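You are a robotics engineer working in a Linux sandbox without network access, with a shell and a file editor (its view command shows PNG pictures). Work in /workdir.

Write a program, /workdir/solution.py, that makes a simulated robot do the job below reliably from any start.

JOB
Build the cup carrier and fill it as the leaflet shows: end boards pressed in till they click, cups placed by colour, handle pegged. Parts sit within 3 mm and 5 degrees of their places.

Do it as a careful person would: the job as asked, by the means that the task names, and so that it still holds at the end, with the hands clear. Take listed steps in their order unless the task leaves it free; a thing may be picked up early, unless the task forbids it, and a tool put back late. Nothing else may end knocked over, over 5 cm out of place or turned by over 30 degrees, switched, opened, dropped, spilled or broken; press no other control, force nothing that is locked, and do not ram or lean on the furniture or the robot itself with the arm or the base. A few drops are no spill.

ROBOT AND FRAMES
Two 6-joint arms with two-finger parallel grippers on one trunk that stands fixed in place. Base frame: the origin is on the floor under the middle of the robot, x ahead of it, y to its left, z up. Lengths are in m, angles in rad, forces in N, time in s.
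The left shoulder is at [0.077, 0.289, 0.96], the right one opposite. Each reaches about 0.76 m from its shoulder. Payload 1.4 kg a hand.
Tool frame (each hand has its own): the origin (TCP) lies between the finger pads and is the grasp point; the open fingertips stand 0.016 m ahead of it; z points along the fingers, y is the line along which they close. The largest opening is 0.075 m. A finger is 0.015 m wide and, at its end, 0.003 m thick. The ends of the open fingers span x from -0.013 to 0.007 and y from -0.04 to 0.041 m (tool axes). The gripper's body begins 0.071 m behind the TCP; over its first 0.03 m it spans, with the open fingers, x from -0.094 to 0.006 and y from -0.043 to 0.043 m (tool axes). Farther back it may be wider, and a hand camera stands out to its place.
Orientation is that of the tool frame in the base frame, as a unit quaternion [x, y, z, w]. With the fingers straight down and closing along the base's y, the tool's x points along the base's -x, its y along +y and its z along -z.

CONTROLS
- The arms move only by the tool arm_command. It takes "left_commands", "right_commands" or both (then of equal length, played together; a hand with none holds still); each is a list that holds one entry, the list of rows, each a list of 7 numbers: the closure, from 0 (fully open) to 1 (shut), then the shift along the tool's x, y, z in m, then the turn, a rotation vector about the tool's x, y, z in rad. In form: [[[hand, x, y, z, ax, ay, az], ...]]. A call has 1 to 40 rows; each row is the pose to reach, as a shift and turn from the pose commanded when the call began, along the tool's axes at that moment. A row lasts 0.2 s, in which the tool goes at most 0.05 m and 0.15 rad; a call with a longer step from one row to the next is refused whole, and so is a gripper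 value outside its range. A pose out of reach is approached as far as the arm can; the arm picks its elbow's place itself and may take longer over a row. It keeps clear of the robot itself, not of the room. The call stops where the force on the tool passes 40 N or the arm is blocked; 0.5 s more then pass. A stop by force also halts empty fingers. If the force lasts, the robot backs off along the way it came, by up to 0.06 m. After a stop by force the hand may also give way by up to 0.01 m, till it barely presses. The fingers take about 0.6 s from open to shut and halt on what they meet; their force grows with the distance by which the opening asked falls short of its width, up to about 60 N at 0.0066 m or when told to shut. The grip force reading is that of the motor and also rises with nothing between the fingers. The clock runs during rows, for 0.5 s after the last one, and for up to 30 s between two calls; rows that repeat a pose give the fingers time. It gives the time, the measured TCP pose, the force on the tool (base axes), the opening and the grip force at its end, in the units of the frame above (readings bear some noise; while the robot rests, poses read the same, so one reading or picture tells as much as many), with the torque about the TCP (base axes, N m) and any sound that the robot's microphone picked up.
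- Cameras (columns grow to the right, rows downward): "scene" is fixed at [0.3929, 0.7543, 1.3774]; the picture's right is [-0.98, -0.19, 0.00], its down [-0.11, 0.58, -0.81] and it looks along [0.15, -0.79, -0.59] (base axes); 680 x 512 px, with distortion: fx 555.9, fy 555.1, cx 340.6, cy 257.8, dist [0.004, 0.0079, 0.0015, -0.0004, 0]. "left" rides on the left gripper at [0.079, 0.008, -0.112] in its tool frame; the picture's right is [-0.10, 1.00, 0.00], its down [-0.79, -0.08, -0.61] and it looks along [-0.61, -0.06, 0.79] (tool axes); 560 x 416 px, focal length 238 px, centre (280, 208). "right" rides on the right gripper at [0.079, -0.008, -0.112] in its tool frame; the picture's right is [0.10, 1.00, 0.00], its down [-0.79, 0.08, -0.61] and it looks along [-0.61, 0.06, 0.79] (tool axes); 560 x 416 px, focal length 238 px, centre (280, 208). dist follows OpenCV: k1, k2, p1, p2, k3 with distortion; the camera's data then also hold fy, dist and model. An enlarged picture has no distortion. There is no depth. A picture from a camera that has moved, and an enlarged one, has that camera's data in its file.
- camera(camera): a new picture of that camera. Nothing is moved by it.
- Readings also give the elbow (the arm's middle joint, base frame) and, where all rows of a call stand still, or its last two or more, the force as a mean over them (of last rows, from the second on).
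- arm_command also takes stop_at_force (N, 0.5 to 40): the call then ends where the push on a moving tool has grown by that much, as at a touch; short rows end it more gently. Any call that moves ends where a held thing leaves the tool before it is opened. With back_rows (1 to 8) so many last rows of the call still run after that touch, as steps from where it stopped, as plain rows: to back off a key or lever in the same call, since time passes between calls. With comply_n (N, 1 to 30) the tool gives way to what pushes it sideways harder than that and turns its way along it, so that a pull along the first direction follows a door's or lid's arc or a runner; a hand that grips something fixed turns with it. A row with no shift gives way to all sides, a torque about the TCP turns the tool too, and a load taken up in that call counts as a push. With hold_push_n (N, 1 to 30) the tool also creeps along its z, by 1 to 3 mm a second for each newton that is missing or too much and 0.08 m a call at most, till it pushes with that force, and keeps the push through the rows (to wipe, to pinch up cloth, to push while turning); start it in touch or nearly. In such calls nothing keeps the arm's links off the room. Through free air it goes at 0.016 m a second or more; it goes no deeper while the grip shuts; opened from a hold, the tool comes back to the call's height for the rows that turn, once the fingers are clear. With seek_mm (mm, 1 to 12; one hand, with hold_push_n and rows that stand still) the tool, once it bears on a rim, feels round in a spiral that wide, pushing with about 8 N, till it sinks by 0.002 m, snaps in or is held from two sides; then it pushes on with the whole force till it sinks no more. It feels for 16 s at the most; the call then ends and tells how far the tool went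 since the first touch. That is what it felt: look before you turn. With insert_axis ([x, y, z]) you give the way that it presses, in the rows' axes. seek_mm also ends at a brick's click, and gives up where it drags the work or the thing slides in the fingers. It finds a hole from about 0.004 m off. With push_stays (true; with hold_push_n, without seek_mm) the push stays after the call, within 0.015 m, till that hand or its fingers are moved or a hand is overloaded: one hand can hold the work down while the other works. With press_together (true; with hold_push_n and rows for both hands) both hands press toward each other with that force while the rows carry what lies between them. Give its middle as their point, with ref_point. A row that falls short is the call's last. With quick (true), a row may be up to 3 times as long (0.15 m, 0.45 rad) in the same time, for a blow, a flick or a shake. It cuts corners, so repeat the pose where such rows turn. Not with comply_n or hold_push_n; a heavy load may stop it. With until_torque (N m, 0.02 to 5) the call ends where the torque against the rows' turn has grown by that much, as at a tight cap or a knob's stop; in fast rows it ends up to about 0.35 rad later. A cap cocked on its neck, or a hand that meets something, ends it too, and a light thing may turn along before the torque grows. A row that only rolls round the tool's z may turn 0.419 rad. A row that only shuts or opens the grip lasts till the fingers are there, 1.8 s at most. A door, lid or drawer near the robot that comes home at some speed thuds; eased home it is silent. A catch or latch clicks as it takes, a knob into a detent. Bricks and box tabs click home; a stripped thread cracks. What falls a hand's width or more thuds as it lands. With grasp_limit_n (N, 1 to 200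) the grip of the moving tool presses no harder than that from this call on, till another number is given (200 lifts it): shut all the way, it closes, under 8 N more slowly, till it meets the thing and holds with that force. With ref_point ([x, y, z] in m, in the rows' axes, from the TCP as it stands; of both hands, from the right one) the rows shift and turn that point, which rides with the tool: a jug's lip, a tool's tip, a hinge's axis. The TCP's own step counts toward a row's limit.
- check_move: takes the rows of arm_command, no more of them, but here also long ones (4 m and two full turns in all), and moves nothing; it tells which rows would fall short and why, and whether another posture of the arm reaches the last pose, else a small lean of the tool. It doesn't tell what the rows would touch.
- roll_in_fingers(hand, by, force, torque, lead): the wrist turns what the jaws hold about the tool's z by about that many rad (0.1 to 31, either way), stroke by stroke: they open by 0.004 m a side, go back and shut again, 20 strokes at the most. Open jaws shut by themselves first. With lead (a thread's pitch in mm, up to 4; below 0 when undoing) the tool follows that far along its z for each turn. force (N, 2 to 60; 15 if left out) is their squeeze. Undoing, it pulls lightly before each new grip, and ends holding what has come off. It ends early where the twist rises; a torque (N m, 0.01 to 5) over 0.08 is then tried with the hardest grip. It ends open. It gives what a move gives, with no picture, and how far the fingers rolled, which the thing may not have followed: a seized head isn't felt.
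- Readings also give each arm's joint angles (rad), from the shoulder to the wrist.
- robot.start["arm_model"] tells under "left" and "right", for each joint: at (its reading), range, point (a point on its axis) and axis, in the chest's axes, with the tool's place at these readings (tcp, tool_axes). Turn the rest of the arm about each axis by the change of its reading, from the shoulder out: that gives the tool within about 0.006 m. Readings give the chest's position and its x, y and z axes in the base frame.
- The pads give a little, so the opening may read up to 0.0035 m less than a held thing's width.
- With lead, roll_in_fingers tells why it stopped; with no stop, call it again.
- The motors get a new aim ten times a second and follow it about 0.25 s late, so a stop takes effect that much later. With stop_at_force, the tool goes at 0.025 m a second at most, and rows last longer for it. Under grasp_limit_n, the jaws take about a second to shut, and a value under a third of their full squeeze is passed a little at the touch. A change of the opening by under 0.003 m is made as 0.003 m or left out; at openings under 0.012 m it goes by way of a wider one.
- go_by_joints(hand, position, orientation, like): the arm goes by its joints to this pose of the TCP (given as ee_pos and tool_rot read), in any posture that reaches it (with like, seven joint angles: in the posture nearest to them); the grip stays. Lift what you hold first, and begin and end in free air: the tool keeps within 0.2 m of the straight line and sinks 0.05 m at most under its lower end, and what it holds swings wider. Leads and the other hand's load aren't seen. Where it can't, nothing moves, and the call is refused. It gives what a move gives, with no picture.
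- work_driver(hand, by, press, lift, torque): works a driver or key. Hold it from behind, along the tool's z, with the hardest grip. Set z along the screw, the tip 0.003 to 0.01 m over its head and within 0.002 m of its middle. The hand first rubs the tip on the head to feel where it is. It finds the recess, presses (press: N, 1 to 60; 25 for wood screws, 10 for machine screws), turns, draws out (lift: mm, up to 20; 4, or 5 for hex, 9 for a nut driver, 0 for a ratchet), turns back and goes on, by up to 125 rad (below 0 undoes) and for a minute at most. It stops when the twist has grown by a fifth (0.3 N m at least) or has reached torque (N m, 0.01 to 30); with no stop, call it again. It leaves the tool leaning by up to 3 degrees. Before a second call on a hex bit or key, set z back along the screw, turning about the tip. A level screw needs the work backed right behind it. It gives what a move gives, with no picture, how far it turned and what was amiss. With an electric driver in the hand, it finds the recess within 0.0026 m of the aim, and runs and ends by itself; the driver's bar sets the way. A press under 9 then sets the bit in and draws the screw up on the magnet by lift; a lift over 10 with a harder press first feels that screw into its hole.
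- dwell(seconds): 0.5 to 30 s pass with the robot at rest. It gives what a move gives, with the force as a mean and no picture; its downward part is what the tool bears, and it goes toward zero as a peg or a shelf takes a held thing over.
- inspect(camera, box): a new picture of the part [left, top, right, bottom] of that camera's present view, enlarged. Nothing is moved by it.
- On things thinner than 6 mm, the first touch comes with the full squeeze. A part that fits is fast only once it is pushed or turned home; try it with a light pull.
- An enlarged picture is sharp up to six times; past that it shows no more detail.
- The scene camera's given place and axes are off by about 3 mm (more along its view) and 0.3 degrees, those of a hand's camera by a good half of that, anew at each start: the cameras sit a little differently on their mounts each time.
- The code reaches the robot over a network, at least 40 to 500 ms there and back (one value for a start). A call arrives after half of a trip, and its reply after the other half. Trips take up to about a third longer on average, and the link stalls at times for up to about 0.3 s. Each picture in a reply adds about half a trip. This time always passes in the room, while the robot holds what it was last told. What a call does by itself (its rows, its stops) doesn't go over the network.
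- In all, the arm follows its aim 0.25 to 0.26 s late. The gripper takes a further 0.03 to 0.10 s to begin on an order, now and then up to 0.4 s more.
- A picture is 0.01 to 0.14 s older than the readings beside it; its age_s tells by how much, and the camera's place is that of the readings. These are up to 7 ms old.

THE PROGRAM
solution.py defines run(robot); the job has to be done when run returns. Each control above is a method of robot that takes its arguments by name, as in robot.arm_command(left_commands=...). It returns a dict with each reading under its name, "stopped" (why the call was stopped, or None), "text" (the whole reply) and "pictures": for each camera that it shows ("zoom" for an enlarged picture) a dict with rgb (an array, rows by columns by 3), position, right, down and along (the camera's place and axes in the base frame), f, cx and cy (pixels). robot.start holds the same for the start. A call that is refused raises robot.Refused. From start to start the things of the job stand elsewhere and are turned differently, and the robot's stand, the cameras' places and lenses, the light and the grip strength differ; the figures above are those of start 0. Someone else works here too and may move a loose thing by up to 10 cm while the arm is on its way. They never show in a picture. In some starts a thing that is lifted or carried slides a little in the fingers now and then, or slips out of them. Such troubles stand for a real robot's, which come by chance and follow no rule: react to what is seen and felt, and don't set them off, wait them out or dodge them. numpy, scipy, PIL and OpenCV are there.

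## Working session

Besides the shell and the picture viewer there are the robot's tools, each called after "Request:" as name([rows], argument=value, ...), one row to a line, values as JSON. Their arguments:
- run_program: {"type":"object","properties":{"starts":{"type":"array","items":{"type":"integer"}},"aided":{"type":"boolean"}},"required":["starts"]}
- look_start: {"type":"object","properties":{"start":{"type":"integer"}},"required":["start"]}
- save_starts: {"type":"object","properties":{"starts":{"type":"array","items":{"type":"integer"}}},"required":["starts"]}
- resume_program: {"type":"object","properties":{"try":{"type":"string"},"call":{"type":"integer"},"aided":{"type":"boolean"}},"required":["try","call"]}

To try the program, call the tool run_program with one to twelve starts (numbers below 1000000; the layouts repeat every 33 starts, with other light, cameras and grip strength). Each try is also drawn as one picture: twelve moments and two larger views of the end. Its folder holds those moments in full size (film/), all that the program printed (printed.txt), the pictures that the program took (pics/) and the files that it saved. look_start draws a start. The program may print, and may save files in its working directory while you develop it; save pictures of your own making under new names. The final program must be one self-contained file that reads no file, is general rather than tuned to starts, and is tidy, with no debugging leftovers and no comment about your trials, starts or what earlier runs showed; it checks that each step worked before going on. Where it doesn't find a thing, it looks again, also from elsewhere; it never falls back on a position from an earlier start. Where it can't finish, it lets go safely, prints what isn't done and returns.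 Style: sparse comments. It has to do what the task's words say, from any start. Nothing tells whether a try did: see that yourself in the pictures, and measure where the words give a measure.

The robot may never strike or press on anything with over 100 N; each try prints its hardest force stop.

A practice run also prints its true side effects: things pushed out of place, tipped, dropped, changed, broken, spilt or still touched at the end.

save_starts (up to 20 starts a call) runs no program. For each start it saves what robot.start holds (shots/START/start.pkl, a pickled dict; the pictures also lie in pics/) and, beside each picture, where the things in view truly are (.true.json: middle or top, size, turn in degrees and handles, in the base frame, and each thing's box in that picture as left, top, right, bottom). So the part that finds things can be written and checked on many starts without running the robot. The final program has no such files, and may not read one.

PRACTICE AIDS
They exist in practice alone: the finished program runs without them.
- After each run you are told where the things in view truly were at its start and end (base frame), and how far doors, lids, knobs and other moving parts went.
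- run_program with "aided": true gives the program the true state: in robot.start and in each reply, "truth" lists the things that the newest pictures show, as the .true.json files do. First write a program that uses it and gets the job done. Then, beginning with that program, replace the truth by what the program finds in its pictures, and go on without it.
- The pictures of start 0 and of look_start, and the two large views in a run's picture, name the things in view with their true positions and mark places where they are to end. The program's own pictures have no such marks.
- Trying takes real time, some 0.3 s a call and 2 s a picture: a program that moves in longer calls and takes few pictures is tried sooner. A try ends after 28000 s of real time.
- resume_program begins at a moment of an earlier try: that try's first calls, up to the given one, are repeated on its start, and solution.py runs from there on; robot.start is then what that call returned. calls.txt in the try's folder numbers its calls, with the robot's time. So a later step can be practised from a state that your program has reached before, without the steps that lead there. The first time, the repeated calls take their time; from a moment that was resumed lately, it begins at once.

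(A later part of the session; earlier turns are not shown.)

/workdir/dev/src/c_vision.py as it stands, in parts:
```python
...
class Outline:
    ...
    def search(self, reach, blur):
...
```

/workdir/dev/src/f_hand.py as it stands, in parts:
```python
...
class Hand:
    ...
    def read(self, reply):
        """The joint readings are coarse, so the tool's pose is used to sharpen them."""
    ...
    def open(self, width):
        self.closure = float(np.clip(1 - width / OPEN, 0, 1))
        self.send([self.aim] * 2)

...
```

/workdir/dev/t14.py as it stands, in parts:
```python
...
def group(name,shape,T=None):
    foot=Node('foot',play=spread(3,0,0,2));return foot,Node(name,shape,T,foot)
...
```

```bash
cd /workdir/runs; d=$(ls -d 046_start151); grep -n "handle bar" $d/log.txt | head -20; awk '/handle bar/{f=1} f' $d/log.txt | cut -c1-170 | sed -n 1,110p
```

```text
12:32 28s handle bar 0.86 [0.6822 0.028  0.738 ]
20:40 75s again handle bar 1 0.76 [0.6706 0.0262 0.738 ]
62:98 198s again handle bar 1 0.81 [0.6616 0.0203 0.738 ]
682:862 1416s PLAN handle bar left False 9.7 [-117.7    0.    10.7    0.   138.     0. ] 0.009302191217146741 0.021925140661880938 [ 0.8975  0.7509  1.9501 -0.1922  1.5268 -0.0872]
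693:884 1462s PLAN handle bar right True 5.4 [-108.8    0.    10.5  180.    -0.     0. ] 0.017879181198262387 0.005348732693312077 [ 0.7646  0.7563  1.2052  1.138   1.5642 -1.7478]
763:966 1591s UPSET the handle bar does not go in
765:966 1591s PLAN handle bar right True 4.6 [-108.8    0.    10.5  180.    -0.     0. ] None 0.0051751839594434525 [ 0.7477  0.7513  1.204   1.1414  1.5642 -1.7436]
771:970 1600s UPSET the handle bar slid in the fingers
773:970 1600s PLAN handle bar right False 7.7 [-104.7    0.    11.3 -179.5    0.    13.7] None 0.022547362967845874 [0.1176 0.7254 1.7716 0.5329 1.7114 1.1317]
778:981 1631s PLAN handle bar left True 4.7 [-116.4    0.    11.3    0.   145.     0. ] 0.022500000618290272 0.004902388018324799 [0.695  0.6289 1.5275 0.4726 1.6448 0.0512]
824:1038 1726s SITS handle bar 0.001956261959437167
955:1202 1975s review [('long slat', 0.2), ('long slat', 0.1), ('long slat', 0.3), ('cross slat', 0.2), ('cross slat', 0.1), ('end board', 0.8), ('end board', 0.5), ('green cup', 1.1), ('green cup', 0.4), ('blue cup', 2.0), ('blue cup', 1.1), ('white cup', 0.9), ('white cup', 0.4), ('handle bar', 2.1), ('peg', 0.5), ('peg', 0.6)]
32 28s handle bar 0.86 [0.6822 0.028  0.738 ]
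32 28s peg block 0.86 [ 0.4793 -0.3493  0.745 ]
32 28s peg 0.79 [ 0.4573 -0.4569  0.7368]
32 28s peg 0.75 [ 0.3864 -0.4089  0.7368]
32 28s checkpoint
32 28s rake 32.2 (array([682.2,  28. , 738. ,  -0. ,  -0. , 100.2]), array([669.8,  24. , 738. ,   0. ,  -0. , -64.8]), 'left', array([ 0.2496,  1.2769,  0.899 ,  0.4412,
33 58s travel left [0, 1, 0]
35 65s look [3.2] [0.83] 5 [ 2.5 -2.9 -0.5  0.4 -0.1  0.1] [0.62, 1.22, 1.22] 0.8 [0.8]
40 75s again handle bar 1 0.76 [0.6706 0.0262 0.738 ]
40 75s checkpoint
40 75s rake inf None
40 75s PLAN long slat left True 4.0 [ -4.8   0.   45.3   0.  160.    0. ] 0.013342072590184719 0.020006126481539245 [0.5082 0.9798 1.183  0.7842 1.8009 0.5597]
41 80s travel left [0, 2, 2]
44 90s look [1.3] [0.67] 9 [ 0.8  0.1  0.9 -0.1  0.   0. ] [0.96, 0.95, 0.94, 0.96] 0.6 [0.6]
46 92s look [1.6] [0.69] 41 [ 1.   0.1 -0.5 -0.4 -0.   0.1] [0.96, 0.96, 0.96, 0.9] 0.56 [0.56]
48 96s at [ 0.7  0.5  0.9 -0.   0.3  0. ]
49 97s shut 0.0053 [ 0.7  0.3  0.9 -0.   0.3 -0.1]
51 100s along rack [0.51 0.34]
51 100s travel left [2, 2, 1]
54 107s watch 2.1 1723 [ 0.0432  0.2743 -0.1136]
54 107s travel right [0, 1, 0]
57 114s look [1.4, 2.6] [0.72, 0.84] 12 [ 2.5  0.8  4.5 -0.2  0.4  0.1] [-1.7 -1.4  1.2 -0.   0.4  0.2] [1.15, 1.15, 1.15] 0.74 [0.58, 0.81]
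57 114s      seen [ 2.2  0.7 49.2  0.4  0.3 -0.5] [-1.2  1.   0.5] [-1.1  1.1  0.6 -0.1 -0.6  0.4]
60 118s look [1.4, 2.6] [0.72, 0.86] 7 [-2.2 -0.8 -3.6 -0.1 -0.1 -0.1] [0.5 0.6 0.2 0.  0.  0. ] [1.17, 1.17, 1.17] 0.77 [0.58, 0.85]
60 118s      seen [ 1.3 -0.5 17.2  0.1 -0.1  0.1] [ 0.  -0.8  0.7] [-1.1  1.1  0.3 -0.2 -0.6  0.4]
61 120s      again [ 0.8  0.6 12.7  0.  -0.3  0.2] [ 1.1 -0.1 -0.4]
62 121s      in [-0.2  0.9  3.8  0.3  0.2  0.1] [-0.2  0.   1.1]
63 122s      down [0.1 0.6 0.7 0.3 0.2 0.1] [0.2 0.4 0. ]
64 124s      pressed [-0.5  1.2 -0.6  0.3  0.2  0.1] [ 1.5 -0.1  5.1]
67 125s look [1.4, 2.6] [0.71, 0.85] 4 [-0.   0.3 -0.2  0.2  0.1  0. ] [-0.2  0.4  0.7  0.   0.2 -0. ] [1.14, 1.14, 1.14] 0.72 [0.57, 0.82]
67 125s      seen [-0.4  0.1  0.4 -0.2 -0.  -0.1] [ 0.8 -0.4 -0.2] [-1.1  1.1 -0.2 -0.1 -0.8  0.4]
72 131s look [1.6, 2.6] [0.75, 0.85] 3 [-1.4 -0.9 -1.6  0.1 -0.1  0.1] [-0.2  0.2  0.7 -0.1  0.1  0. ] [1.16, 1.16, 1.17] 0.73 [0.65, 0.81]
72 131s      seen [-0.4  0.1  0.5  0.3 -0.1 -0. ] [ 0.7 -0.1 -1. ] [0. 0. 0. 0. 0. 0.]
72 131s SITS long slat 0.0008253227593975308
72 131s checkpoint
72 131s rake inf None
72 131s drag 18.8 11.4 (array([504.9,  -7. , 730. ,  -0. ,  -0. ,   2.8]), array([440. ,  20. , 730. ,   0. ,   0. , -87.2]), 'long slat', 'left')
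72 131s travel right [0, 1, 0]
74 142s travel left [0, 1, 0]
76 143s look [1.2] [0.71] 1 [ 0.3  0.9  0.9 -0.1  0.2  0.1] [1.02, 1.03, 1.04] 0.65 [0.65]
78 144s look [1.6] [0.74] 1 [ 0.4  0.   0.9 -0.2 -0.1  0.1] [1.05, 1.04, 1.07] 0.65 [0.65]
79 147s at [-0.5 -0.2 -0.7 -0.  -0.1 -0.2]
80 149s shut 0.0053 [-0.3 -0.3  0.6  0.1 -0.3 -0.3]
83 171s dragged [ 1.8  5.9 -0.4 -1.3 -0.2 -1.4] [-2.3  1.6  2.1]
84 172s dragged [ 1.   3.   1.  -1.2 -0.3  0.2] [ 3.  -0.7  1.6]
89 178s look [1.7] [0.73] 4 [-0.1 -0.4 -0.5  0.7  0.1 -0.2] [1.02, 1.03, 1.05] 0.65 [0.65]
89 178s checkpoint
89 178s rake 26.5 (array([671.6,  22.8, 738. ,  -0. ,  -0. , 105.9]), array([659.7,  17.6, 738. ,   0. ,  -0. , -59.1]), 'left', array([ 0.2258,  1.2036,  1.0382,  0.4302
90 182s travel left [1, 2, 0]
93 188s look [3.2] [0.86] 2 [ 0.4 -1.2 -0.6  0.5 -0.  -0.1] [1.28, 1.28, 1.28] 0.86 [0.86]
98 198s again handle bar 1 0.81 [0.6616 0.0203 0.738 ]
98 198s checkpoint
98 198s PLAN long slat left True 3.5 [ -2.    0.   44.9   0.  170.    0. ] 0.013672781892277459 0.020001388348651956 [ 0.7249  0.8146  1.4848  0.8014  1.4976 -0.7365]
99 202s travel left [0, 2, 2]
102 213s look [1.4] [0.66] 31 [ 2.  -1.2  2.9 -0.3 -0.  -0.1] [0.9, 0.9, 0.9, 0.84] 0.48 [0.48]
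104 214s look [1.5] [0.67] 23 [-0.6 -0.6 -3.6 -0.2 -0.1  0. ] [0.95, 0.94, 0.91, 0.95] 0.56 [0.56]
106 218s at [-0.9  0.4 -1.8  0.2  0.  -0. ]
107 220s shut 0.0053 [-1.1  0.2 -1.7  0.1 -0.1 -0. ]
109 222s along rack [0.68 0.4 ]
109 222s travel left [2, 2, 2]
112 234s watch 2.0 1700 [-0.0911  0.3236 -0.1545]
112 234s travel right [0, 1, 0]
115 240s look [1.3, 2.5] [0.72, 0.84] 7 [ 2.1  0.3  1.2 -0.1  0.3  0. ] [-1.4 -0.6 -3.1  0.2 -0.2 -0.3] [1.13, 1.13, 1.13] 0.7 [0.56, 0.85]
115 240s      seen [-0.6  3.4 54.6  0.2  0.5  0.1] [ 0.6 -0.2  0.6] [0.3 1.  1.1 0.1 0.2 0.2]
118 244s look [1.3, 2.8] [0.71, 0.83] 3 [-0.7  0.4 -0.4 -0.1  0.1 -0. ] [-0.1  0.2  0.1 -0.   0.   0. ] [1.12, 1.11, 1.12] 0.7 [0.59, 0.81]
118 244s      seen [-0.9  1.3 14.8  0.6 -0.   0. ] [ 0.1  0.1 -0.5] [ 0.2  1.   0.7 -0.1 -0.2  0.3]
119 246s      again [-1.8 -0.8 11.3 -0.2  0.1  0.1] [-1.1  1.7  0.6]
120 248s      again [-0.5 -0.8 11.7 -0.1  0.  -0.1] [-0.4  0.7 -1.1]
121 249s      in [-1.   0.5  3.8  0.1 -0.   0.1] [ 0.  -0.2 -0.2]
122 250s      down [-0.7  0.2  0.3  0.   0.1  0.1] [-0.1  0.6  1.5]
123 252s      pressed [-0.6 -0.   0.1  0.   0.   0.1] [-0.3  1.4  3.1]
126 253s look [1.3, 2.9] [0.71, 0.83] 3 [ 0.1 -0.6 -0.   0.2  0.2  0.1] [-0.2 -0.4  0.1 -0.  -0.  -0.1] [1.11, 1.1, 1.1] 0.68 [0.57, 0.8]
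126 253s      seen [ 0.4  0.3  0.9  0.2 -0.   0.1] [ 1.  -0.9 -0.8] [ 0.2  1.   0.8 -0.2 -0.2  0.3]
131 259s look [1.5, 2.9] [0.75, 0.83] 4 [-1.3  0.2 -2.2 -0.3 -0.3  0.1] [-0.3  0.2  0.2  0.   0.  -0. ] [1.13, 1.12, 1.15] 0.71 [0.65, 0.8]
131 259s      seen [ 0.   0.4  0.4  0.8 -0.1 -0. ] [ 0.4  0.2 -0.7] [0. 0. 0. 0. 0. 0.]
131 259s SITS long slat 0.0007976782386578618
131 259s checkpoint
131 259s PLAN long slat left True 3.6 [ -2.    0.   44.9   0.  170.    0. ] 0.013910114704893338 0.020023936572851467 [ 0.6319  1.0064  1.1293  0.9897  1.4716 -0.8294]
132 261s travel left [0, 1, 0]
134 268s look [1.4] [0.66] 10 [ 1.4 -0.1  0.4  0.1  0.3 -0. ] [0.91, 0.87, 0.86, 0.91] 0.5 [0.5]
136 270s look [1.5] [0.67] 53 [ 0.7 -0.5  0.3 -0.  -0.1  0. ] [0.87, 0.87, 0.86, 0.9] 0.48 [0.48]
139 275s at [-0.9 -2.6 -3.3  0.1 -0.4  0.1]
140 277s shut 0.0051 [-1.1 -1.3 -2.7  0.1 -0.3  0. ]
143 280s along rack [0.67 0.41]
143 280s travel left [1, 2, 3]
146 293s watch 1.7 1699 [ 0.0352  0.307  -0.2035]
146 293s travel right [0, 1, 0]
149 295s look [1.4, 2.5] [0.7, 0.84] 5 [ 1.1  0.6  2.   0.2  0.2 -0.2] [ 1.5 -0.   0.6  0.1  0.   0.1] [1.11, 1.11, 1.11] 0.68 [0.55, 0.83]
149 295s      seen [-0.9  2.7 55.3 -0.2 -0.1 -0.6] [1.1 0.4 0.4] [2.5 0.9 1.3 0.3 0.1 0.2]
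152 299s look [1.4, 2.8] [0.69, 0.84] 3 [ 0.3  0.5 -0.8  0.   0.  -0. ] [ 0.2  0.3 -0.1 -0.   0.   0. ] [1.12, 1.11, 1.12, 1.12] 0.7 [0.55, 0.85]
152 299s      seen [-0.1  2.2 15.5  0.2 -0.3 -0.2] [-0.1 -0.5 -0.4] [ 2.2  0.8  1.9  0.2 -0.1  0.3]
153 301s      again [-0.3 -1.2 11.2 -0.2 -0.  -0.2] [-1.7  1.2  0.9]
154 302s      again [-1.8  0.6 11.2  0.1  0.3  0.4] [-1.5  0.6 -1.4]
155 304s      in [-1.1  1.5  5.3  0.   0.1  0.1] [-0.2  0.9 -0.2]
156 307s      shaken [ 0.6 -0.6 -1.5 -0.3 -0.2  0.1] [ 1.9 -0.5 -0.2]
157 308s      down [ 1.5  0.  -0.7 -0.1 -0.2  0. ] [-0.9  0.7  1.3]
158 310s      pressed [ 1.2 -0.4 -0.9 -0.2 -0.3  0. ] [-1.3  1.1  4.4]
161 311s look [1.4, 3.0] [0.7, 0.84] 4 [ 0.6  0.2 -0.2 -0.  -0.1 -0.1] [ 0.2  0.5 -0.2 -0.  -0.   0. ] [1.11, 1.11, 1.11, 1.11] 0.69 [0.52, 0.85]
161 311s      seen [ 0.1  0.2  0.3 -0.   0.2  0.2] [-0.5  0.  -0.6] [2.7 0.9 1.4 0.1 0.5 0.4]
166 317s look [1.6, 3.0] [0.73, 0.84] 4 [-1.5  0.8 -1.2  0.1 -0.   0. ] [-0.2  0.6  0.5 -0.  -0.  -0. ] [1.13, 1.13, 1.14] 0.72 [0.66, 0.8]
166 317s      seen [0.5 0.2 0.4 0.  0.2 0.1] [-0.4  0.  -1.3] [0. 0. 0. 0. 0. 0.]
166 317s SITS long slat 0.0009701290652836614
166 317s checkpoint
166 317s drag 10.5 10.5 None
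166 317s PLAN cross slat left True 5.1 [-35.5   0.   43.5   0.  175.    0. ] 0.013004197116844918 0.01282263913407282 [0.5719 0.8755 1.3509 0.9417 1.6732 0.6674]
167 321s travel left [0, 1, 0]
169 328s look [1.4] [0.75] 58 [-0.7 -1.6 -0.1 -1.   0.4  0.1] [1.04, 1.17, 1.08] 0.86 [0.86]
171 329s look [2.1] [0.78] 20 [ 0.2  0.   1.8  0.1 -0.2 -0. ] [1.19, 1.19, 1.19] 0.83 [0.83]
173 333s at [-0.8 -0.1 -2.3  0.1 -0.2  0. ]
174 335s shut 0.007 [-1.  -0.3 -2.1  0.2 -0.3 -0. ]
```

```bash
cd /workdir/runs; sed -n 693,764p 046_start151/log.txt | grep -v " look " | cut -c1-150; echo; grep -n "PLAN handle bar\|UPSET\|SITS handle" 046_start150/log.txt 046_start154/log.txt | cut -c1-160
```

```text
884 1462s PLAN handle bar right True 5.4 [-108.8    0.    10.5  180.    -0.     0. ] 0.017879181198262387 0.005348732693312077 [ 0.7646  0.7563  1.205
884 1462s travel left [2, 2, 0]
887 1474s travel right [0, 1, 0]
892 1486s at [ 0.1  2.4  1.1 -0.3 -0.1  0.1]
893 1488s shut 0.013 [ 0.1  3.   1.6 -0.5 -0.1  0.1]
894 1490s travel right [2, 2, 3]
897 1500s watch 7.9 2295 [ 0.2147 -0.5045 -0.2475]
899 1500s      seen [-246.1    4.8   -1.2   -0.4    1.1   -0.6] [0.6 3.2 0.5] [-2.4  0.   1.9 -0.5 -0.5  0.4]
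899 1500s watch 7.9 2295 [ 0.214  -0.5095 -0.2479]
902 1506s      seen [-225.3   -0.     4.4   -0.3   -2.3    0.6] [0.7 3.6 0.1] [-2.4  0.2  1.6 -0.4  1.9 -0.1]
903 1509s      again [-224.2   -0.3   -0.7   -0.1   -0.1    0. ] [-0.1  0.7 -1. ]
904 1511s      in [-220.8    0.     0.9    0.9    1.7    0.4] [-2.9  5.4  1.2]
905 1514s      shaken [-214.6    0.1   -0.6    0.4    1.9   -0. ] [-2.7  2.6  0.2]
907 1514s      seen [-217.3   -1.3   -3.     0.1    3.2   -0.6] [-2.7  2.6  0.2] [-2.4  0.   1.5 -0.7  0.5  0.6]
910 1517s      seen [-224.4    0.6    5.9    0.3   -1.9    0.7] [-0.3 -4.  -0.5] [-2.8  0.3  1.8 -0.5  2.7  0.1]
911 1520s      again [-225.     1.8    3.8    0.5    0.     0. ] [ 0.  -0.7 -1.7]
912 1521s      again [-223.3   -1.2    0.6   -0.1   -0.1   -0.1] [-0.3 -0.2 -0.5]
913 1523s      in [-218.6   -0.9    1.4    0.4    1.2    0.3] [-2.   3.9  1. ]
914 1526s      shaken [-216.1   -0.9   -3.7    0.3    2.2   -0.2] [-3.3  3.2 -0.3]
916 1526s      seen [-216.9   -1.6   -3.3    0.1    2.2   -0.6] [-3.3  3.2 -0.3] [-2.7  0.   1.3 -0.7  2.6  0.6]
919 1528s      seen [-224.4   -0.4    2.5    0.3    0.3    0. ] [-0.4 -1.6  0.3] [-2.6  0.   1.3 -0.6  2.7  0.6]
920 1532s      in [-218.2    1.1    1.8    0.4    0.7    0.4] [-1.8  4.   0.6]
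921 1535s      shaken [-210.1    0.5   -1.6    0.1    1.     0.2] [-2.9  1.  -0.2]
923 1535s      seen [-212.3    1.5    2.6    0.5   -1.2    0.5] [-2.9  1.  -0.2] [-3.   0.2  1.3 -0.3  4.9  0.2]
926 1538s      seen [-223.5   -0.3   -0.5   -0.5    1.    -0.5] [-1.1 -2.  -0.8] [-2.7 -0.   1.1 -0.7  3.7  0.6]
927 1540s      again [-222.8    1.6    1.     0.    -0.    -0.1] [0.4 1.8 0.4]
928 1541s      again [-223.7   -0.9    2.4   -0.4   -0.1    0.1] [ 1.1  1.1 -1.6]
929 1543s      in [-214.5   -0.1    1.9    0.2    0.7    0.3] [-2.2  2.3  0.5]
930 1546s      shaken [-212.7    0.1    0.4    0.4    1.5   -0. ] [-3.1  0.5 -0.7]
932 1546s      seen [-212.3    0.5    2.7    0.6    0.7    0.1] [-3.1  0.5 -0.7] [-2.   0.1  0.3 -0.5  4.5  0.5]
935 1549s      seen [-225.9    0.4    2.3    0.1    0.1    0.1] [-0.3 -2.6 -1.5] [-2.2 -0.   0.5 -0.7  4.4  0.6]
936 1551s      again [-225.1    0.8    0.9    0.2    0.2    0. ] [ 0.8  1.1 -0.7]
937 1553s      in [-214.4    0.3    0.6    0.3    0.6    0.3] [-1.9  3.7  0.6]
938 1556s      shaken [-212.7    1.3    1.1    0.5    1.3    0.1] [-3.6  1.   0. ]
940 1556s      seen [-213.2    2.3    3.9    0.8   -0.4    0.8] [-3.6  1.   0. ] [-3.   0.3  0.9 -0.4  6.  -0.1]
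943 1559s      seen [-224.     0.5    3.7   -0.1   -0.1   -0.4] [ 0.1 -0.3 -0.9] [-2.9  0.   0.7 -0.5  5.9  0.4]
944 1561s      again [-221.7   -0.4    0.2   -0.3   -0.2   -0.3] [2.  3.8 0.7]
945 1562s      again [-223.    -1.8    1.6   -0.2   -0.2   -0.1] [1.4 0.8 0.3]
946 1564s      in [-214.4    0.8    1.7    0.4    0.9    0.2] [-1.5  2.6  0.8]
947 1568s      shaken [-212.6    2.9    1.6    0.5    1.7    0.1] [-2.1  2.3  0.9]
949 1568s      seen [-212.8    2.     1.1    0.4    2.    -0. ] [-2.1  2.3  0.9] [-2.7  0.   0.5 -0.7  5.6  0.6]
952 1570s      seen [-223.8   -0.5    3.     0.2    0.    -0.2] [ 0.2 -0.9  0.4] [-2.7 -0.1  0.5 -0.7  5.7  0.7]
953 1572s      again [-223.2   -0.6    1.9   -0.     0.2   -0.3] [-1.2 -1.9 -1. ]
954 1574s      again [-223.9   -0.4    2.4   -0.1   -0.    -0.1] [-0.8 -2.9 -1.9]
955 1576s      in [-214.4    1.2    1.2    0.5    0.7    0.4] [-1.5  3.2 -0.1]
956 1579s      shaken [-213.     4.2   -1.1    0.7    2.1    0.3] [-0.8  3.1  0. ]
958 1579s      seen [-213.     4.3   -0.7    0.7    1.9    0.4] [-0.8  3.1  0. ] [-2.8 -0.   0.5 -0.7  5.9  0.6]
961 1582s      seen [-224.9    0.6    3.4   -0.     0.2   -0. ] [-1.  -2.2 -0.2] [-2.7 -0.1  0.4 -0.7  5.7  0.7]
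962 1585s      in [-214.3    0.2    0.9    0.3    0.9    0.2] [-0.1  5.4  0.4]
963 1588s      shaken [-212.2    2.3   -2.2    0.6    1.5    0.1] [-1.2  3.6 -0.1]
965 1588s      seen [-212.3    2.4   -1.2    0.7    1.1    0.2] [-1.2  3.6 -0.1] [-2.7  0.1  0.3 -0.6  6.2  0.6]
966 1591s UPSET the handle bar does not go in
966 1591s checkpoint

046_start150/log.txt:430:555 869s UPSET the blue cup is not where it was
046_start150/log.txt:577:731 1204s PLAN handle bar right False 7.7 [ -3.4   0.   11.6   0.  165.    0. ] 0.022499999005217153 0.022500000000000075 [0.5076 0.874
046_start150/log.txt:587:754 1241s PLAN handle bar left True 7.0 [-108.8    0.    10.5  180.    -0.     0. ] 0.022500001460625474 0.004310721376952066 [ 0.8088 
046_start150/log.txt:671:850 1388s UPSET the handle bar does not go in
046_start150/log.txt:673:850 1388s PLAN handle bar left True 4.1 [-108.8    0.    10.5  180.    -0.     0. ] None 0.005718119517116223 [ 0.6956  0.5582  1.503  
046_start150/log.txt:679:855 1401s UPSET the handle bar slid in the fingers
046_start150/log.txt:681:855 1401s PLAN handle bar left False 7.1 [-103.3    0.    16.8 -179.6    0.    12.4] None 0.028074512087414405 [ 0.9914  0.9555  1.2683
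046_start150/log.txt:687:867 1427s PLAN handle bar left True 5.0 [-108.8    0.    10.5  180.    -0.     0. ] 0.022500000000395204 0.005267891207852947 [ 0.7021 
046_start150/log.txt:774:964 1558s UPSET the handle bar does not go in
046_start150/log.txt:778:968 1565s UPSET the handle bar slid in the fingers
046_start150/log.txt:780:968 1565s PLAN handle bar left False 6.7 [-106.9    0.    15.3 -179.     0.    18.8] None 0.026290151984866394 [ 0.9727  1.088   1.0087
046_start150/log.txt:785:979 1581s PLAN handle bar right True 3.9 [-117.7    0.    10.7    0.   138.     0. ] 0.022500000073924387 0.006409281358471932 [ 0.8085
046_start150/log.txt:830:1034 1674s SITS handle bar 0.0019912804795013204
046_start154/log.txt:431:562 947s PLAN handle bar left True 10.3 [-111.5    0.    11.1  179.3   -0.    15.7] 0.020384679898519276 0.004523188899365921 [0.2615 0
046_start154/log.txt:476:618 1050s UPSET the base is not where it was
046_start154/log.txt:481:621 1061s PLAN handle bar left True 5.2 [-111.5    0.    11.1  179.3   -0.    15.7] None 0.006216966008008901 [0.4836 0.6607 1.4029 1.0
046_start154/log.txt:517:660 1123s UPSET the base is not where it was
046_start154/log.txt:521:662 1129s PLAN handle bar left False 7.0 [-111.5    0.    11.1  179.3   -0.    15.7] None 0.020393729104786863 [-0.1131  0.4883  2.3192
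046_start154/log.txt:524:665 1136s UPSET the handle bar slid in the fingers
046_start154/log.txt:526:665 1136s PLAN handle bar left False 8.5 [-109.3    0.     9.1 -179.6    0.    11.8] None 0.02040218708703434 [ 0.6044  1.0066  1.2361 
046_start154/log.txt:531:676 1159s PLAN handle bar left True 5.7 [-117.7    0.    10.7    0.   138.     0. ] 0.022500000198458325 0.0063692986093600076 [ 0.6682
046_start154/log.txt:568:721 1230s SITS handle bar 0.0012909059155057129
```

```bash
cd /workdir/runs; cat > /workdir/dev/t129.py <<'E'
import glob,re
for d in sorted(glob.glob('/workdir/runs/04[0-9]_start*')):
    try: L=open(d+'/log.txt').read().split('\n')
    except: continue
    i=0
    while i<len(L):
        l=L[i]
        if 'PLAN handle bar' in l and ' True ' in l:
            g=re.search(r'\[([^\]]*)\]',l).group(1).split()
            j=i+1; ins=0
            while j<len(L) and not re.search('UPSET|SITS|PLAN',L[j]):
                ins+= bool(re.search(r' (in|on) \[',L[j])); j+=1
            print(d[-12:], l.split()[5], [round(float(x)) for x in g], ins, ' '.join(L[j].split()[2:9])[:50] if j<len(L) else '')
        i+=1
E
python /workdir/dev/t129.py
```

```text
040_start110 right [-109, 0, 10, 180, 0, 0] 3 SITS handle bar 0.0016088225114019965
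040_start111 left [-116, 0, 11, 0, 145, 0] 3 SITS handle bar 0.00120080657946298
040_start112 right [-116, 0, 11, 0, 145, 0] 3 SITS handle bar 0.0017183025897031035
040_start113 right [-118, 0, 11, 0, 138, 0] 3 SITS handle bar 0.0015396272135818768
040_start114 right [-118, 0, 11, 0, 138, 0] 3 SITS handle bar 0.0014387814209894537
040_start115 right [-109, 0, 10, 180, 0, 0] 0 UPSET the handle bar slipped out of
040_start115 right [-109, 0, 10, 180, 0, 0] 4 SITS handle bar 0.0015354585316955992
040_start116 right [-112, 0, 11, 179, 0, 16] 4 SITS handle bar 0.0024487661834397666
040_start117 left [-118, 0, 11, 0, 138, 0] 3 SITS handle bar 0.0013970458203822725
040_start118 right [-116, 0, 11, 0, 145, 0] 3 SITS handle bar 0.001589859057928477
040_start119 right [-116, 0, 11, 0, 145, 0] 3 SITS handle bar 0.0013970128679806793
040_start121 left [-112, 0, 11, 179, 0, 16] 3 SITS handle bar 0.0014234420500062828
040_start129 left [-118, 0, 11, 0, 138, 0] 3 SITS handle bar 0.0014630598717769601
043_start122 right [-114, 0, 11, 177, 0, 31] 3 SITS handle bar 0.0019622710226461348
043_start123 right [-116, 0, 11, 0, 145, 0] 3 SITS handle bar 0.0009469233750054946
043_start124 right [-116, 0, 11, 0, 145, 0] 3 SITS handle bar 0.001427846305190036
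043_start125 right [-116, 0, 11, 0, 145, 0] 3 SITS handle bar 0.0012231091360144675
043_start126 right [-118, 0, 11, 0, 138, 0] 4 SITS handle bar 0.0013278517264083227
043_start127 right [-109, 0, 10, 180, 0, 0] 3 SITS handle bar 0.0019925944388745976
043_start128 right [-116, 0, 11, 0, 145, 0] 3 SITS handle bar 0.0013647349791904451
043_start130 right [-109, 0, 10, 180, 0, 0] 3 SITS handle bar 0.002221453622205012
043_start131 left [-118, 0, 11, 0, 138, 0] 3 SITS handle bar 0.0014324277703530077
043_start132 right [-116, 0, 11, 0, 145, 0] 3 SITS handle bar 0.0016339447160063753
043_start133 right [-118, 0, 11, 0, 138, 0] 3 SITS handle bar 0.0011789378901835741
043_start134 right [-116, 0, 11, 0, 145, 0] 5 SITS handle bar 0.0014230350455248356
045_start137 right [-118, 0, 11, 0, 138, 0] 3 SITS handle bar 0.001268279903564771
045_start144 left [-116, 0, 11, 0, 145, 0] 3 SITS handle bar 0.0016762842392052228
046_start147 right [-118, 0, 11, 0, 138, 0] 3 SITS handle bar 0.0016824991478378364
046_start148 right [-116, 0, 11, 0, 145, 0] 3 SITS handle bar 0.0012954109981276436
046_start149 right [-118, 0, 11, 0, 138, 0] 3 SITS handle bar 0.0011105797083021463
046_start150 left [-109, 0, 10, 180, 0, 0] 10 UPSET the handle bar does not go
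046_start150 left [-109, 0, 10, 180, 0, 0] 0 UPSET the handle bar slid in the
046_start150 left [-109, 0, 10, 180, 0, 0] 10 UPSET the handle bar does not go
046_start150 right [-118, 0, 11, 0, 138, 0] 4 SITS handle bar 0.0019912804795013204
046_start151 right [-109, 0, 10, 180, 0, 0] 8 UPSET the handle bar does not go
046_start151 right [-109, 0, 10, 180, 0, 0] 0 UPSET the handle bar slid in the
046_start151 left [-116, 0, 11, 0, 145, 0] 4 SITS handle bar 0.001956261959437167
046_start152 right [-116, 0, 11, 0, 145, 0] 3 SITS handle bar 0.0010657699979587665
046_start153 left [-118, 0, 11, 0, 138, 0] 3 SITS handle bar 0.001109571328765321
046_start154 left [-112, 0, 11, 179, 0, 16] 5 UPSET the base is not where it
046_start154 left [-112, 0, 11, 179, 0, 16] 5 UPSET the base is not where it
046_start154 left [-118, 0, 11, 0, 138, 0] 3 SITS handle bar 0.0012909059155057129
046_start155 right [-116, 0, 11, 0, 145, 0] 3 SITS handle bar 0.0017344817213316252
046_start156 right [-109, 0, 10, 180, 0, 0] 4 SITS handle bar 0.0016814517615759317
046_start157 right [-118, 0, 11, 0, 138, 0] 3 SITS handle bar 0.0012681532848003245
046_start158 right [-112, 0, 11, 179, 0, 16] 3 SITS handle bar 0.0011106765455075871
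```

```bash
cd /workdir/dev; sed -n 1,200p src/j_grasps.py | cut -c1-200
```

```text
# ---------------------------------------------------------------- how each part is taken and put in

class Grasp:
    """The tool's pose on a part, its width there, and the openings for taking it and for leaving it in its seat."""

    def __init__(self, T, width, cost, fitting=True, *, spare):
        self.T, self.width, self.cost, self.fitting = T, width * MM, cost, fitting
        self.wide, self.narrow = (width + np.array(spare)) * MM


class Kind:
    """How a part is handled; lengths are in mm.

    `pinches` (x, z, closing axis, width) are where it may be taken from any side, `turns` is its symmetry,
    `mouths` are the distances from home at which it meets an opening, `push` is the force that seats it,
    `play` how loosely it then sits and `leeway` how far off any of its corners may end."""

    def __init__(self, grasps, pinches, spare, squeeze, turns, mouths, push, play, leeway, way=-EZ):
        self.grasps = [Grasp(*grasp, spare=spare) for grasp in grasps]
        self.spare, self.squeeze = spare, squeeze
        self.turns = np.array([turn(z=2 * math.pi * k / turns) for k in range(turns)])
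        self.mouths, self.push, self.way = np.array(mouths) * MM, push, way
        self.play, self.leeway = np.r_[np.array(play[:3]) * MM, np.array(play[3:]) * DEG], leeway * MM
        self.close_grasps = [Grasp(*grasp, spare=[spare[1]] * 2) for grasp in grasps]
        self.odd_grasps = [grasp for pinch in pinches for grasp in all_round(*pinch)]


def all_round(x, z, axis, width):
    site = shift(x * MM, 0, z * MM) @ {'x': turn(z=math.pi / 2), 'y': np.eye(4), 'z': turn(x=math.pi / 2)}[axis]
    return [Grasp(site @ turn(y=angle * DEG) @ turn(z=roll) @ shift(z=(depth - 16) * MM), width,
                  6 / (1 + depth / 2) + abs(x) / 50, False, spare=(13, 13))
            for angle in range(0, 360, 18) for roll in (0, math.pi) for depth in (0, 2.2, 5, 9)]


def by_the_tips(x, low, lean, heading=0):
    """A grasp whose lower fingertip corner is at the height `low`, with the tips' middle at x along its heading."""
    T = hanging(0, 0, 0, 0, lean)
    tips = apply(T, [[6.5 * MM, 0, 16 * MM], [-5 * MM, 0, 16 * MM]])
    return turn(z=heading * DEG) @ shift(x * MM - tips[:, 0].mean(), 0, low * MM - tips[:, 2].min()) @ T


HOVER = 0.045
CUP = Kind([(by_the_tips(-3 + lean / 5, low, lean), 48.6, abs(lean - 12) / 20 + (low - 49) / 7)
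            for low, leans in ((49, (0, 12, 25)), (56, (-12, 0, 12, 23, 34, 44))) for lean in leans]
           + [(by_the_tips(-3 + lean / 5, 50, lean), 48.6, lean / 20, False) for lean in (53, 62)],
           [(0, 22, 'y', 46), (0, 52, 'y', 48)], (18, 6), 25, 24, [42], 0, (2.5, 2.5, 0.5, 0.3, 0.3, 0), 1.7)
KINDS = {
    LONG: Kind([(by_the_tips(x, low, lean), 6, abs(x) / 30 + abs(lean - 5) / 25 + (low - 21) / 5)
                for x, low in ((0, 21), (-62, 26), (0, 28), (58, 26)) for lean in (-15, 0, 10, 20, 32, 42)],
               [(x, z, 'y', 6) for x in (0, 62) for z in (14, 36)] + [(95, 14, 'y', 6)]
               + [(x, 25, 'z', 50) for x in (0, 48, 77)],
               (18, 14), 200, 2, [8], 5, (0.8, 0.5, 0.7, 3, 0.4, 0.3), 2.8),
    CROSS: Kind([(by_the_tips(x - 6 + lean / 3 + (28 - low) / 2, low, lean), 8, 1 + abs(lean - 5) / 25 + (low - 21) / 4)
                 for x in (-31, 31) for low, leans in ((21, (-5, 5, 18)), (27, (-15, -5, 5, 18, 30, 42)))
                 for lean in leans]
                + [(by_the_tips(x, 22, lean), 8, 2, False) for x, lean in ((55, -10), (58, 0), (64, 15), (-55, 45))],
                [(31, 14, 'y', 8), (31, 28, 'y', 8), (62, 31, 'y', 8), (0, 31, 'y', 8)]
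                + [(x, 21, 'z', 42) for x in (16, 48, 70)],
                (10, 10), 200, 2, [42, 21], 8, (0.8, 0.6, 0.8, 1.5, 0.5, 0.5), 2.5),
    END: Kind([(by_the_tips(-4 + lean / 3, low, lean), 8, abs(lean - 5) / 20 + 0.3 * (low < 90))
               for low in (72, 96) for lean in (-15, -7, 0, 8, 16, 26)]
              + [(by_the_tips(-3 + lean / 4, 103, lean, 90), 37, 1.5 + abs(lean - 15) / 20)
                 for lean in (-10, 0, 10, 20, 30, 40)],
              [(31, 16, 'y', 8), (60, 40, 'y', 8), (25, 62, 'y', 8), (0, 100, 'y', 8), (0, 112, 'x', 37)],
              (13, 13), 200, 2, [42, 21, 8], 32, (0.5, 0.5, 0.7, 0.6, 0.3, 0.3), 3),
    BAR: Kind([(by_the_tips(-109 + lean / 30, -5.5, lean), 14, abs(lean - 35) / 15) for lean in (35, 42)]
              + [(by_the_tips(108, -5.5, lean, 180), 14, abs(lean) / 15) for lean in (-20, -10, 0, 10)]
              + [(by_the_tips(x, -5.5, lean), 14, abs(x) / 50 + lean / 30, False)
                 for x in (-100, -50, 0) for lean in (0, 15, 30, 42)],
              [(x, 0, axis, width) for x in (0, 50, 92) for axis, width in (('y', 14), ('z', 16))],
              (22, 12), 200, 2, [219, 180, 33], 0, (4, 0.6, 0.7, 1.5, 0.3, 0.3), 2, EX),
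    PEG: Kind([(hanging(0, 0, 19 * MM, 0, lean) @ shift(x=0.5 * MM, z=-11.5 * MM), 13.6, abs(lean) / 60)
               for lean in (-120, -105, -90, -72, -58, -48, -20, 0, 20, 40, 48, 58, 68, 78, 90, 105, 120)]
              + [(hanging(0, 0, 6 * MM, 0, lean) @ shift(z=-11.5 * MM), 13.6, 2, False) for lean in (90, -90, 120)]
              + [(hanging(0, 0, 0.5 * MM, -side * slant, 90) @ turn(z=side * math.pi / 2) @ shift(-2 * MM, 0, -12 * MM),
                  49, 3.5, False) for slant in (0, 30, 42) for side in (1, -1)],
              [(0, 12, 'y', 13.6)], (13, 8), 40, 24, [24], 0, (0.5, 0.5, 3, 1, 1, 0), 2),
    **{shape: CUP for shape in CUPS.values()}}

# The leaflet: where the parts go on the base, and the pegs on the bar.
PLACES = {
    LONG: [shift(0, y * MM, 6 * MM) for y in (-PITCH, 0, PITCH)],
    CROSS: [flat(x * MM, 0, math.pi / 2, 14 * MM) for x in (-31, 31)],
    END: [flat(x * MM, 0, math.pi / 2, 6 * MM) for x in (-93, 93)],
    **{CUPS[hue]: [shift(x * MM, 31 * MM, 14 * MM), shift(-x * MM, -31 * MM, 14 * MM)]
       for hue, x in (('blue', -PITCH), ('green', PITCH), ('white', 0))},
    BAR: [shift(z=(6 + HOLE_Z) * MM)],
    PEG: [shift(x * MM, 0, 8 * MM) for x in (-PEG_X, PEG_X)]}


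class Option:
    """One way to be at a part: its pose as the grasp takes it, and the joint angles along the stroke there."""

    def __init__(self, part, joints, cost):
        self.part, self.joints, self.cost, self.gap = part, joints, cost, None


def alike(shape, poses):
    """All the poses that a part can't be told apart in; a lying peg is also taken a little from the side."""
    turns = KINDS[shape].turns
    if shape is PEG and poses[0][2, 2] < 0.7:
        level = [T @ turn(z=math.atan2(T[2, 1], T[2, 0])) for T in poses]
        return np.array([T @ turn(z=(half + roll) * DEG) for T in level for half in (0, 180) for roll in (0, -12, 12)])
    return np.array([T @ R for T in poses for R in turns])


def way_up(tool):
    """The steepest way up along which the fingers come off what is between them."""
    return unit(EZ - tool[..., 2:3, 1] * tool[..., :3, 1] - 0.01 * tool[..., :3, 2] * abs(tool[..., 2:3, 1]))


def strokes(shape, poses, grasp, fitting):
    """The tool's poses on its way to each of the part's poses, from home backward."""
    kind = KINDS[shape]
    length = kind.mouths[0] + 0.02 if fitting else HOVER
    backs = length * (-poses[:, :3, :3] @ kind.way if fitting else way_up(poses @ grasp.T))
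    tools = np.repeat((poses @ grasp.T)[:, None], int(length / 0.04) + 2, 1)
    tools[..., :3, 3] += np.linspace(0, 1, tools.shape[1])[:, None] * backs[:, None]
    return tools


def awkwardness(hand, tools):
    joints, margin = hand.joints_for(tools)
    margin, wrist = margin.min(-1), abs(joints[..., 4:] - [math.pi / 2, 0]).max(-2)
    return joints, np.where(margin > 0.06, 10 * np.maximum(0.3 - margin, 0) + wrist @ [0.8, 0.3], np.inf)


def tightness(gap):
    return np.inf if gap < TIGHT else 0.025 / gap - 0.025 / FAR_OFF


def lowness(height):
    return np.inf if height < -MM else 0.6 * max(0, 2 - height / MM)


def reach(spaces, shape, poses, fitting=False, only=None, grasps=None):
    """For each (hand, grasp) that can get at a part in one of these poses, the best way of doing so."""
    poses, grasps, found = alike(shape, poses), grasps or KINDS[shape].grasps, {}
    for space, grasp in [(s, g) for s in spaces for g in dict.fromkeys(grasps + [s.hand.grasp] * bool(s.hand.load))]:
        if fitting > grasp.fitting or (only is not None and (space.hand, grasp) not in only):
            continue
        hull, shut = hull_at(grasp.narrow if fitting else grasp.wide), hull_at(grasp.width)
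        choices = [Option(*o) for o in zip(poses, *awkwardness(space.hand, strokes(shape, poses, grasp, fitting)))]
        while (best := min(choices, key=lambda o: o.cost)).cost < np.inf and best.gap is None:
            best.cost += lowness(apply(best.part @ grasp.T, hull)[:, 2].min() - TABLE)
            best.gap = FAR_OFF
            for q, X in [(q, hull) for q in best.joints] + [(best.joints[0], shut)] * (grasp.fitting > fitting):
                if best.cost < np.inf and best.gap > TIGHT:
                    best.gap = min(best.gap, space.gap(q, X, TABLE - 0.02))
            best.cost += tightness(best.gap)
        if best.cost < np.inf:
            found[space.hand, grasp] = best
    return found


def pair(picks, puts):
    """The best (cost, hand, grasp, pick, put) with one grasp for both."""
    plans = [(pick.cost + grasp.cost + puts[hand, grasp].cost, hand, grasp, pick, puts[hand, grasp])
             for (hand, grasp), pick in picks.items() if (hand, grasp) in puts]
    return min(plans, key=first, default=(np.inf, None, None, None, None))


def outlook(places, shape, T, partners, around=None):
    """For each of many places on the table, the least cost of getting at a part that is at T in its frame.

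    `partners` gives the (hand, grasp) in question and what each costs elsewhere; `around` holds what is in the way."""
    fitting, best, fixed = around is not None, np.full(len(places), np.inf), {}
    for (hand, grasp), extra in partners.items():
        tools = strokes(shape, alike(shape, [T]), grasp, fitting)
        if grasp not in fixed:
            hulls = [apply(tool, hull_at(grasp.narrow if fitting else grasp.wide)) for tool in tools[:, 0]]
            fixed[grasp] = np.array([tightness(nearest(around, X)) if fitting else lowness(X[:, 2].min())
                                     for X in hulls])
        clear = fixed[grasp] < np.inf
        if clear.any():
            costs = awkwardness(hand, places[:, None, None] @ tools[clear][:, [0, -1]])[1] + fixed[grasp][clear]
            best = np.minimum(best, costs.min(1) + grasp.cost + extra)
    return best


class Floor:
    """How much room the things and the table's edges leave at each spot of the table."""

    def __init__(self, things, table):
        self.table = table
        self.tree = tree_of(np.unique(np.round(np.vstack([n.dots() for n in things])[:, :2] / CELL), axis=0) * CELL)

    def room(self, places, outline):
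        X = apply_each(places, outline)[..., :2]
        edges = self.table.depth(X).min(1) + 0.008
        return np.minimum(self.tree.query(X, distance_upper_bound=0.08)[0].min(1), edges).clip(max=0.08)

    def places(self, ends, gap, yaws, outline, least):
        spots = itertools.product(*(np.arange(lo, hi, gap) for lo, hi in np.transpose(ends)), yaws)
        places = np.array([flat(*spot) for spot in spots])
        return places[self.room(places, outline) > least]


def sparse(X, gap):
    return X[np.unique(np.round(X[:, :2] / gap), axis=0, return_index=True)[1]]
```

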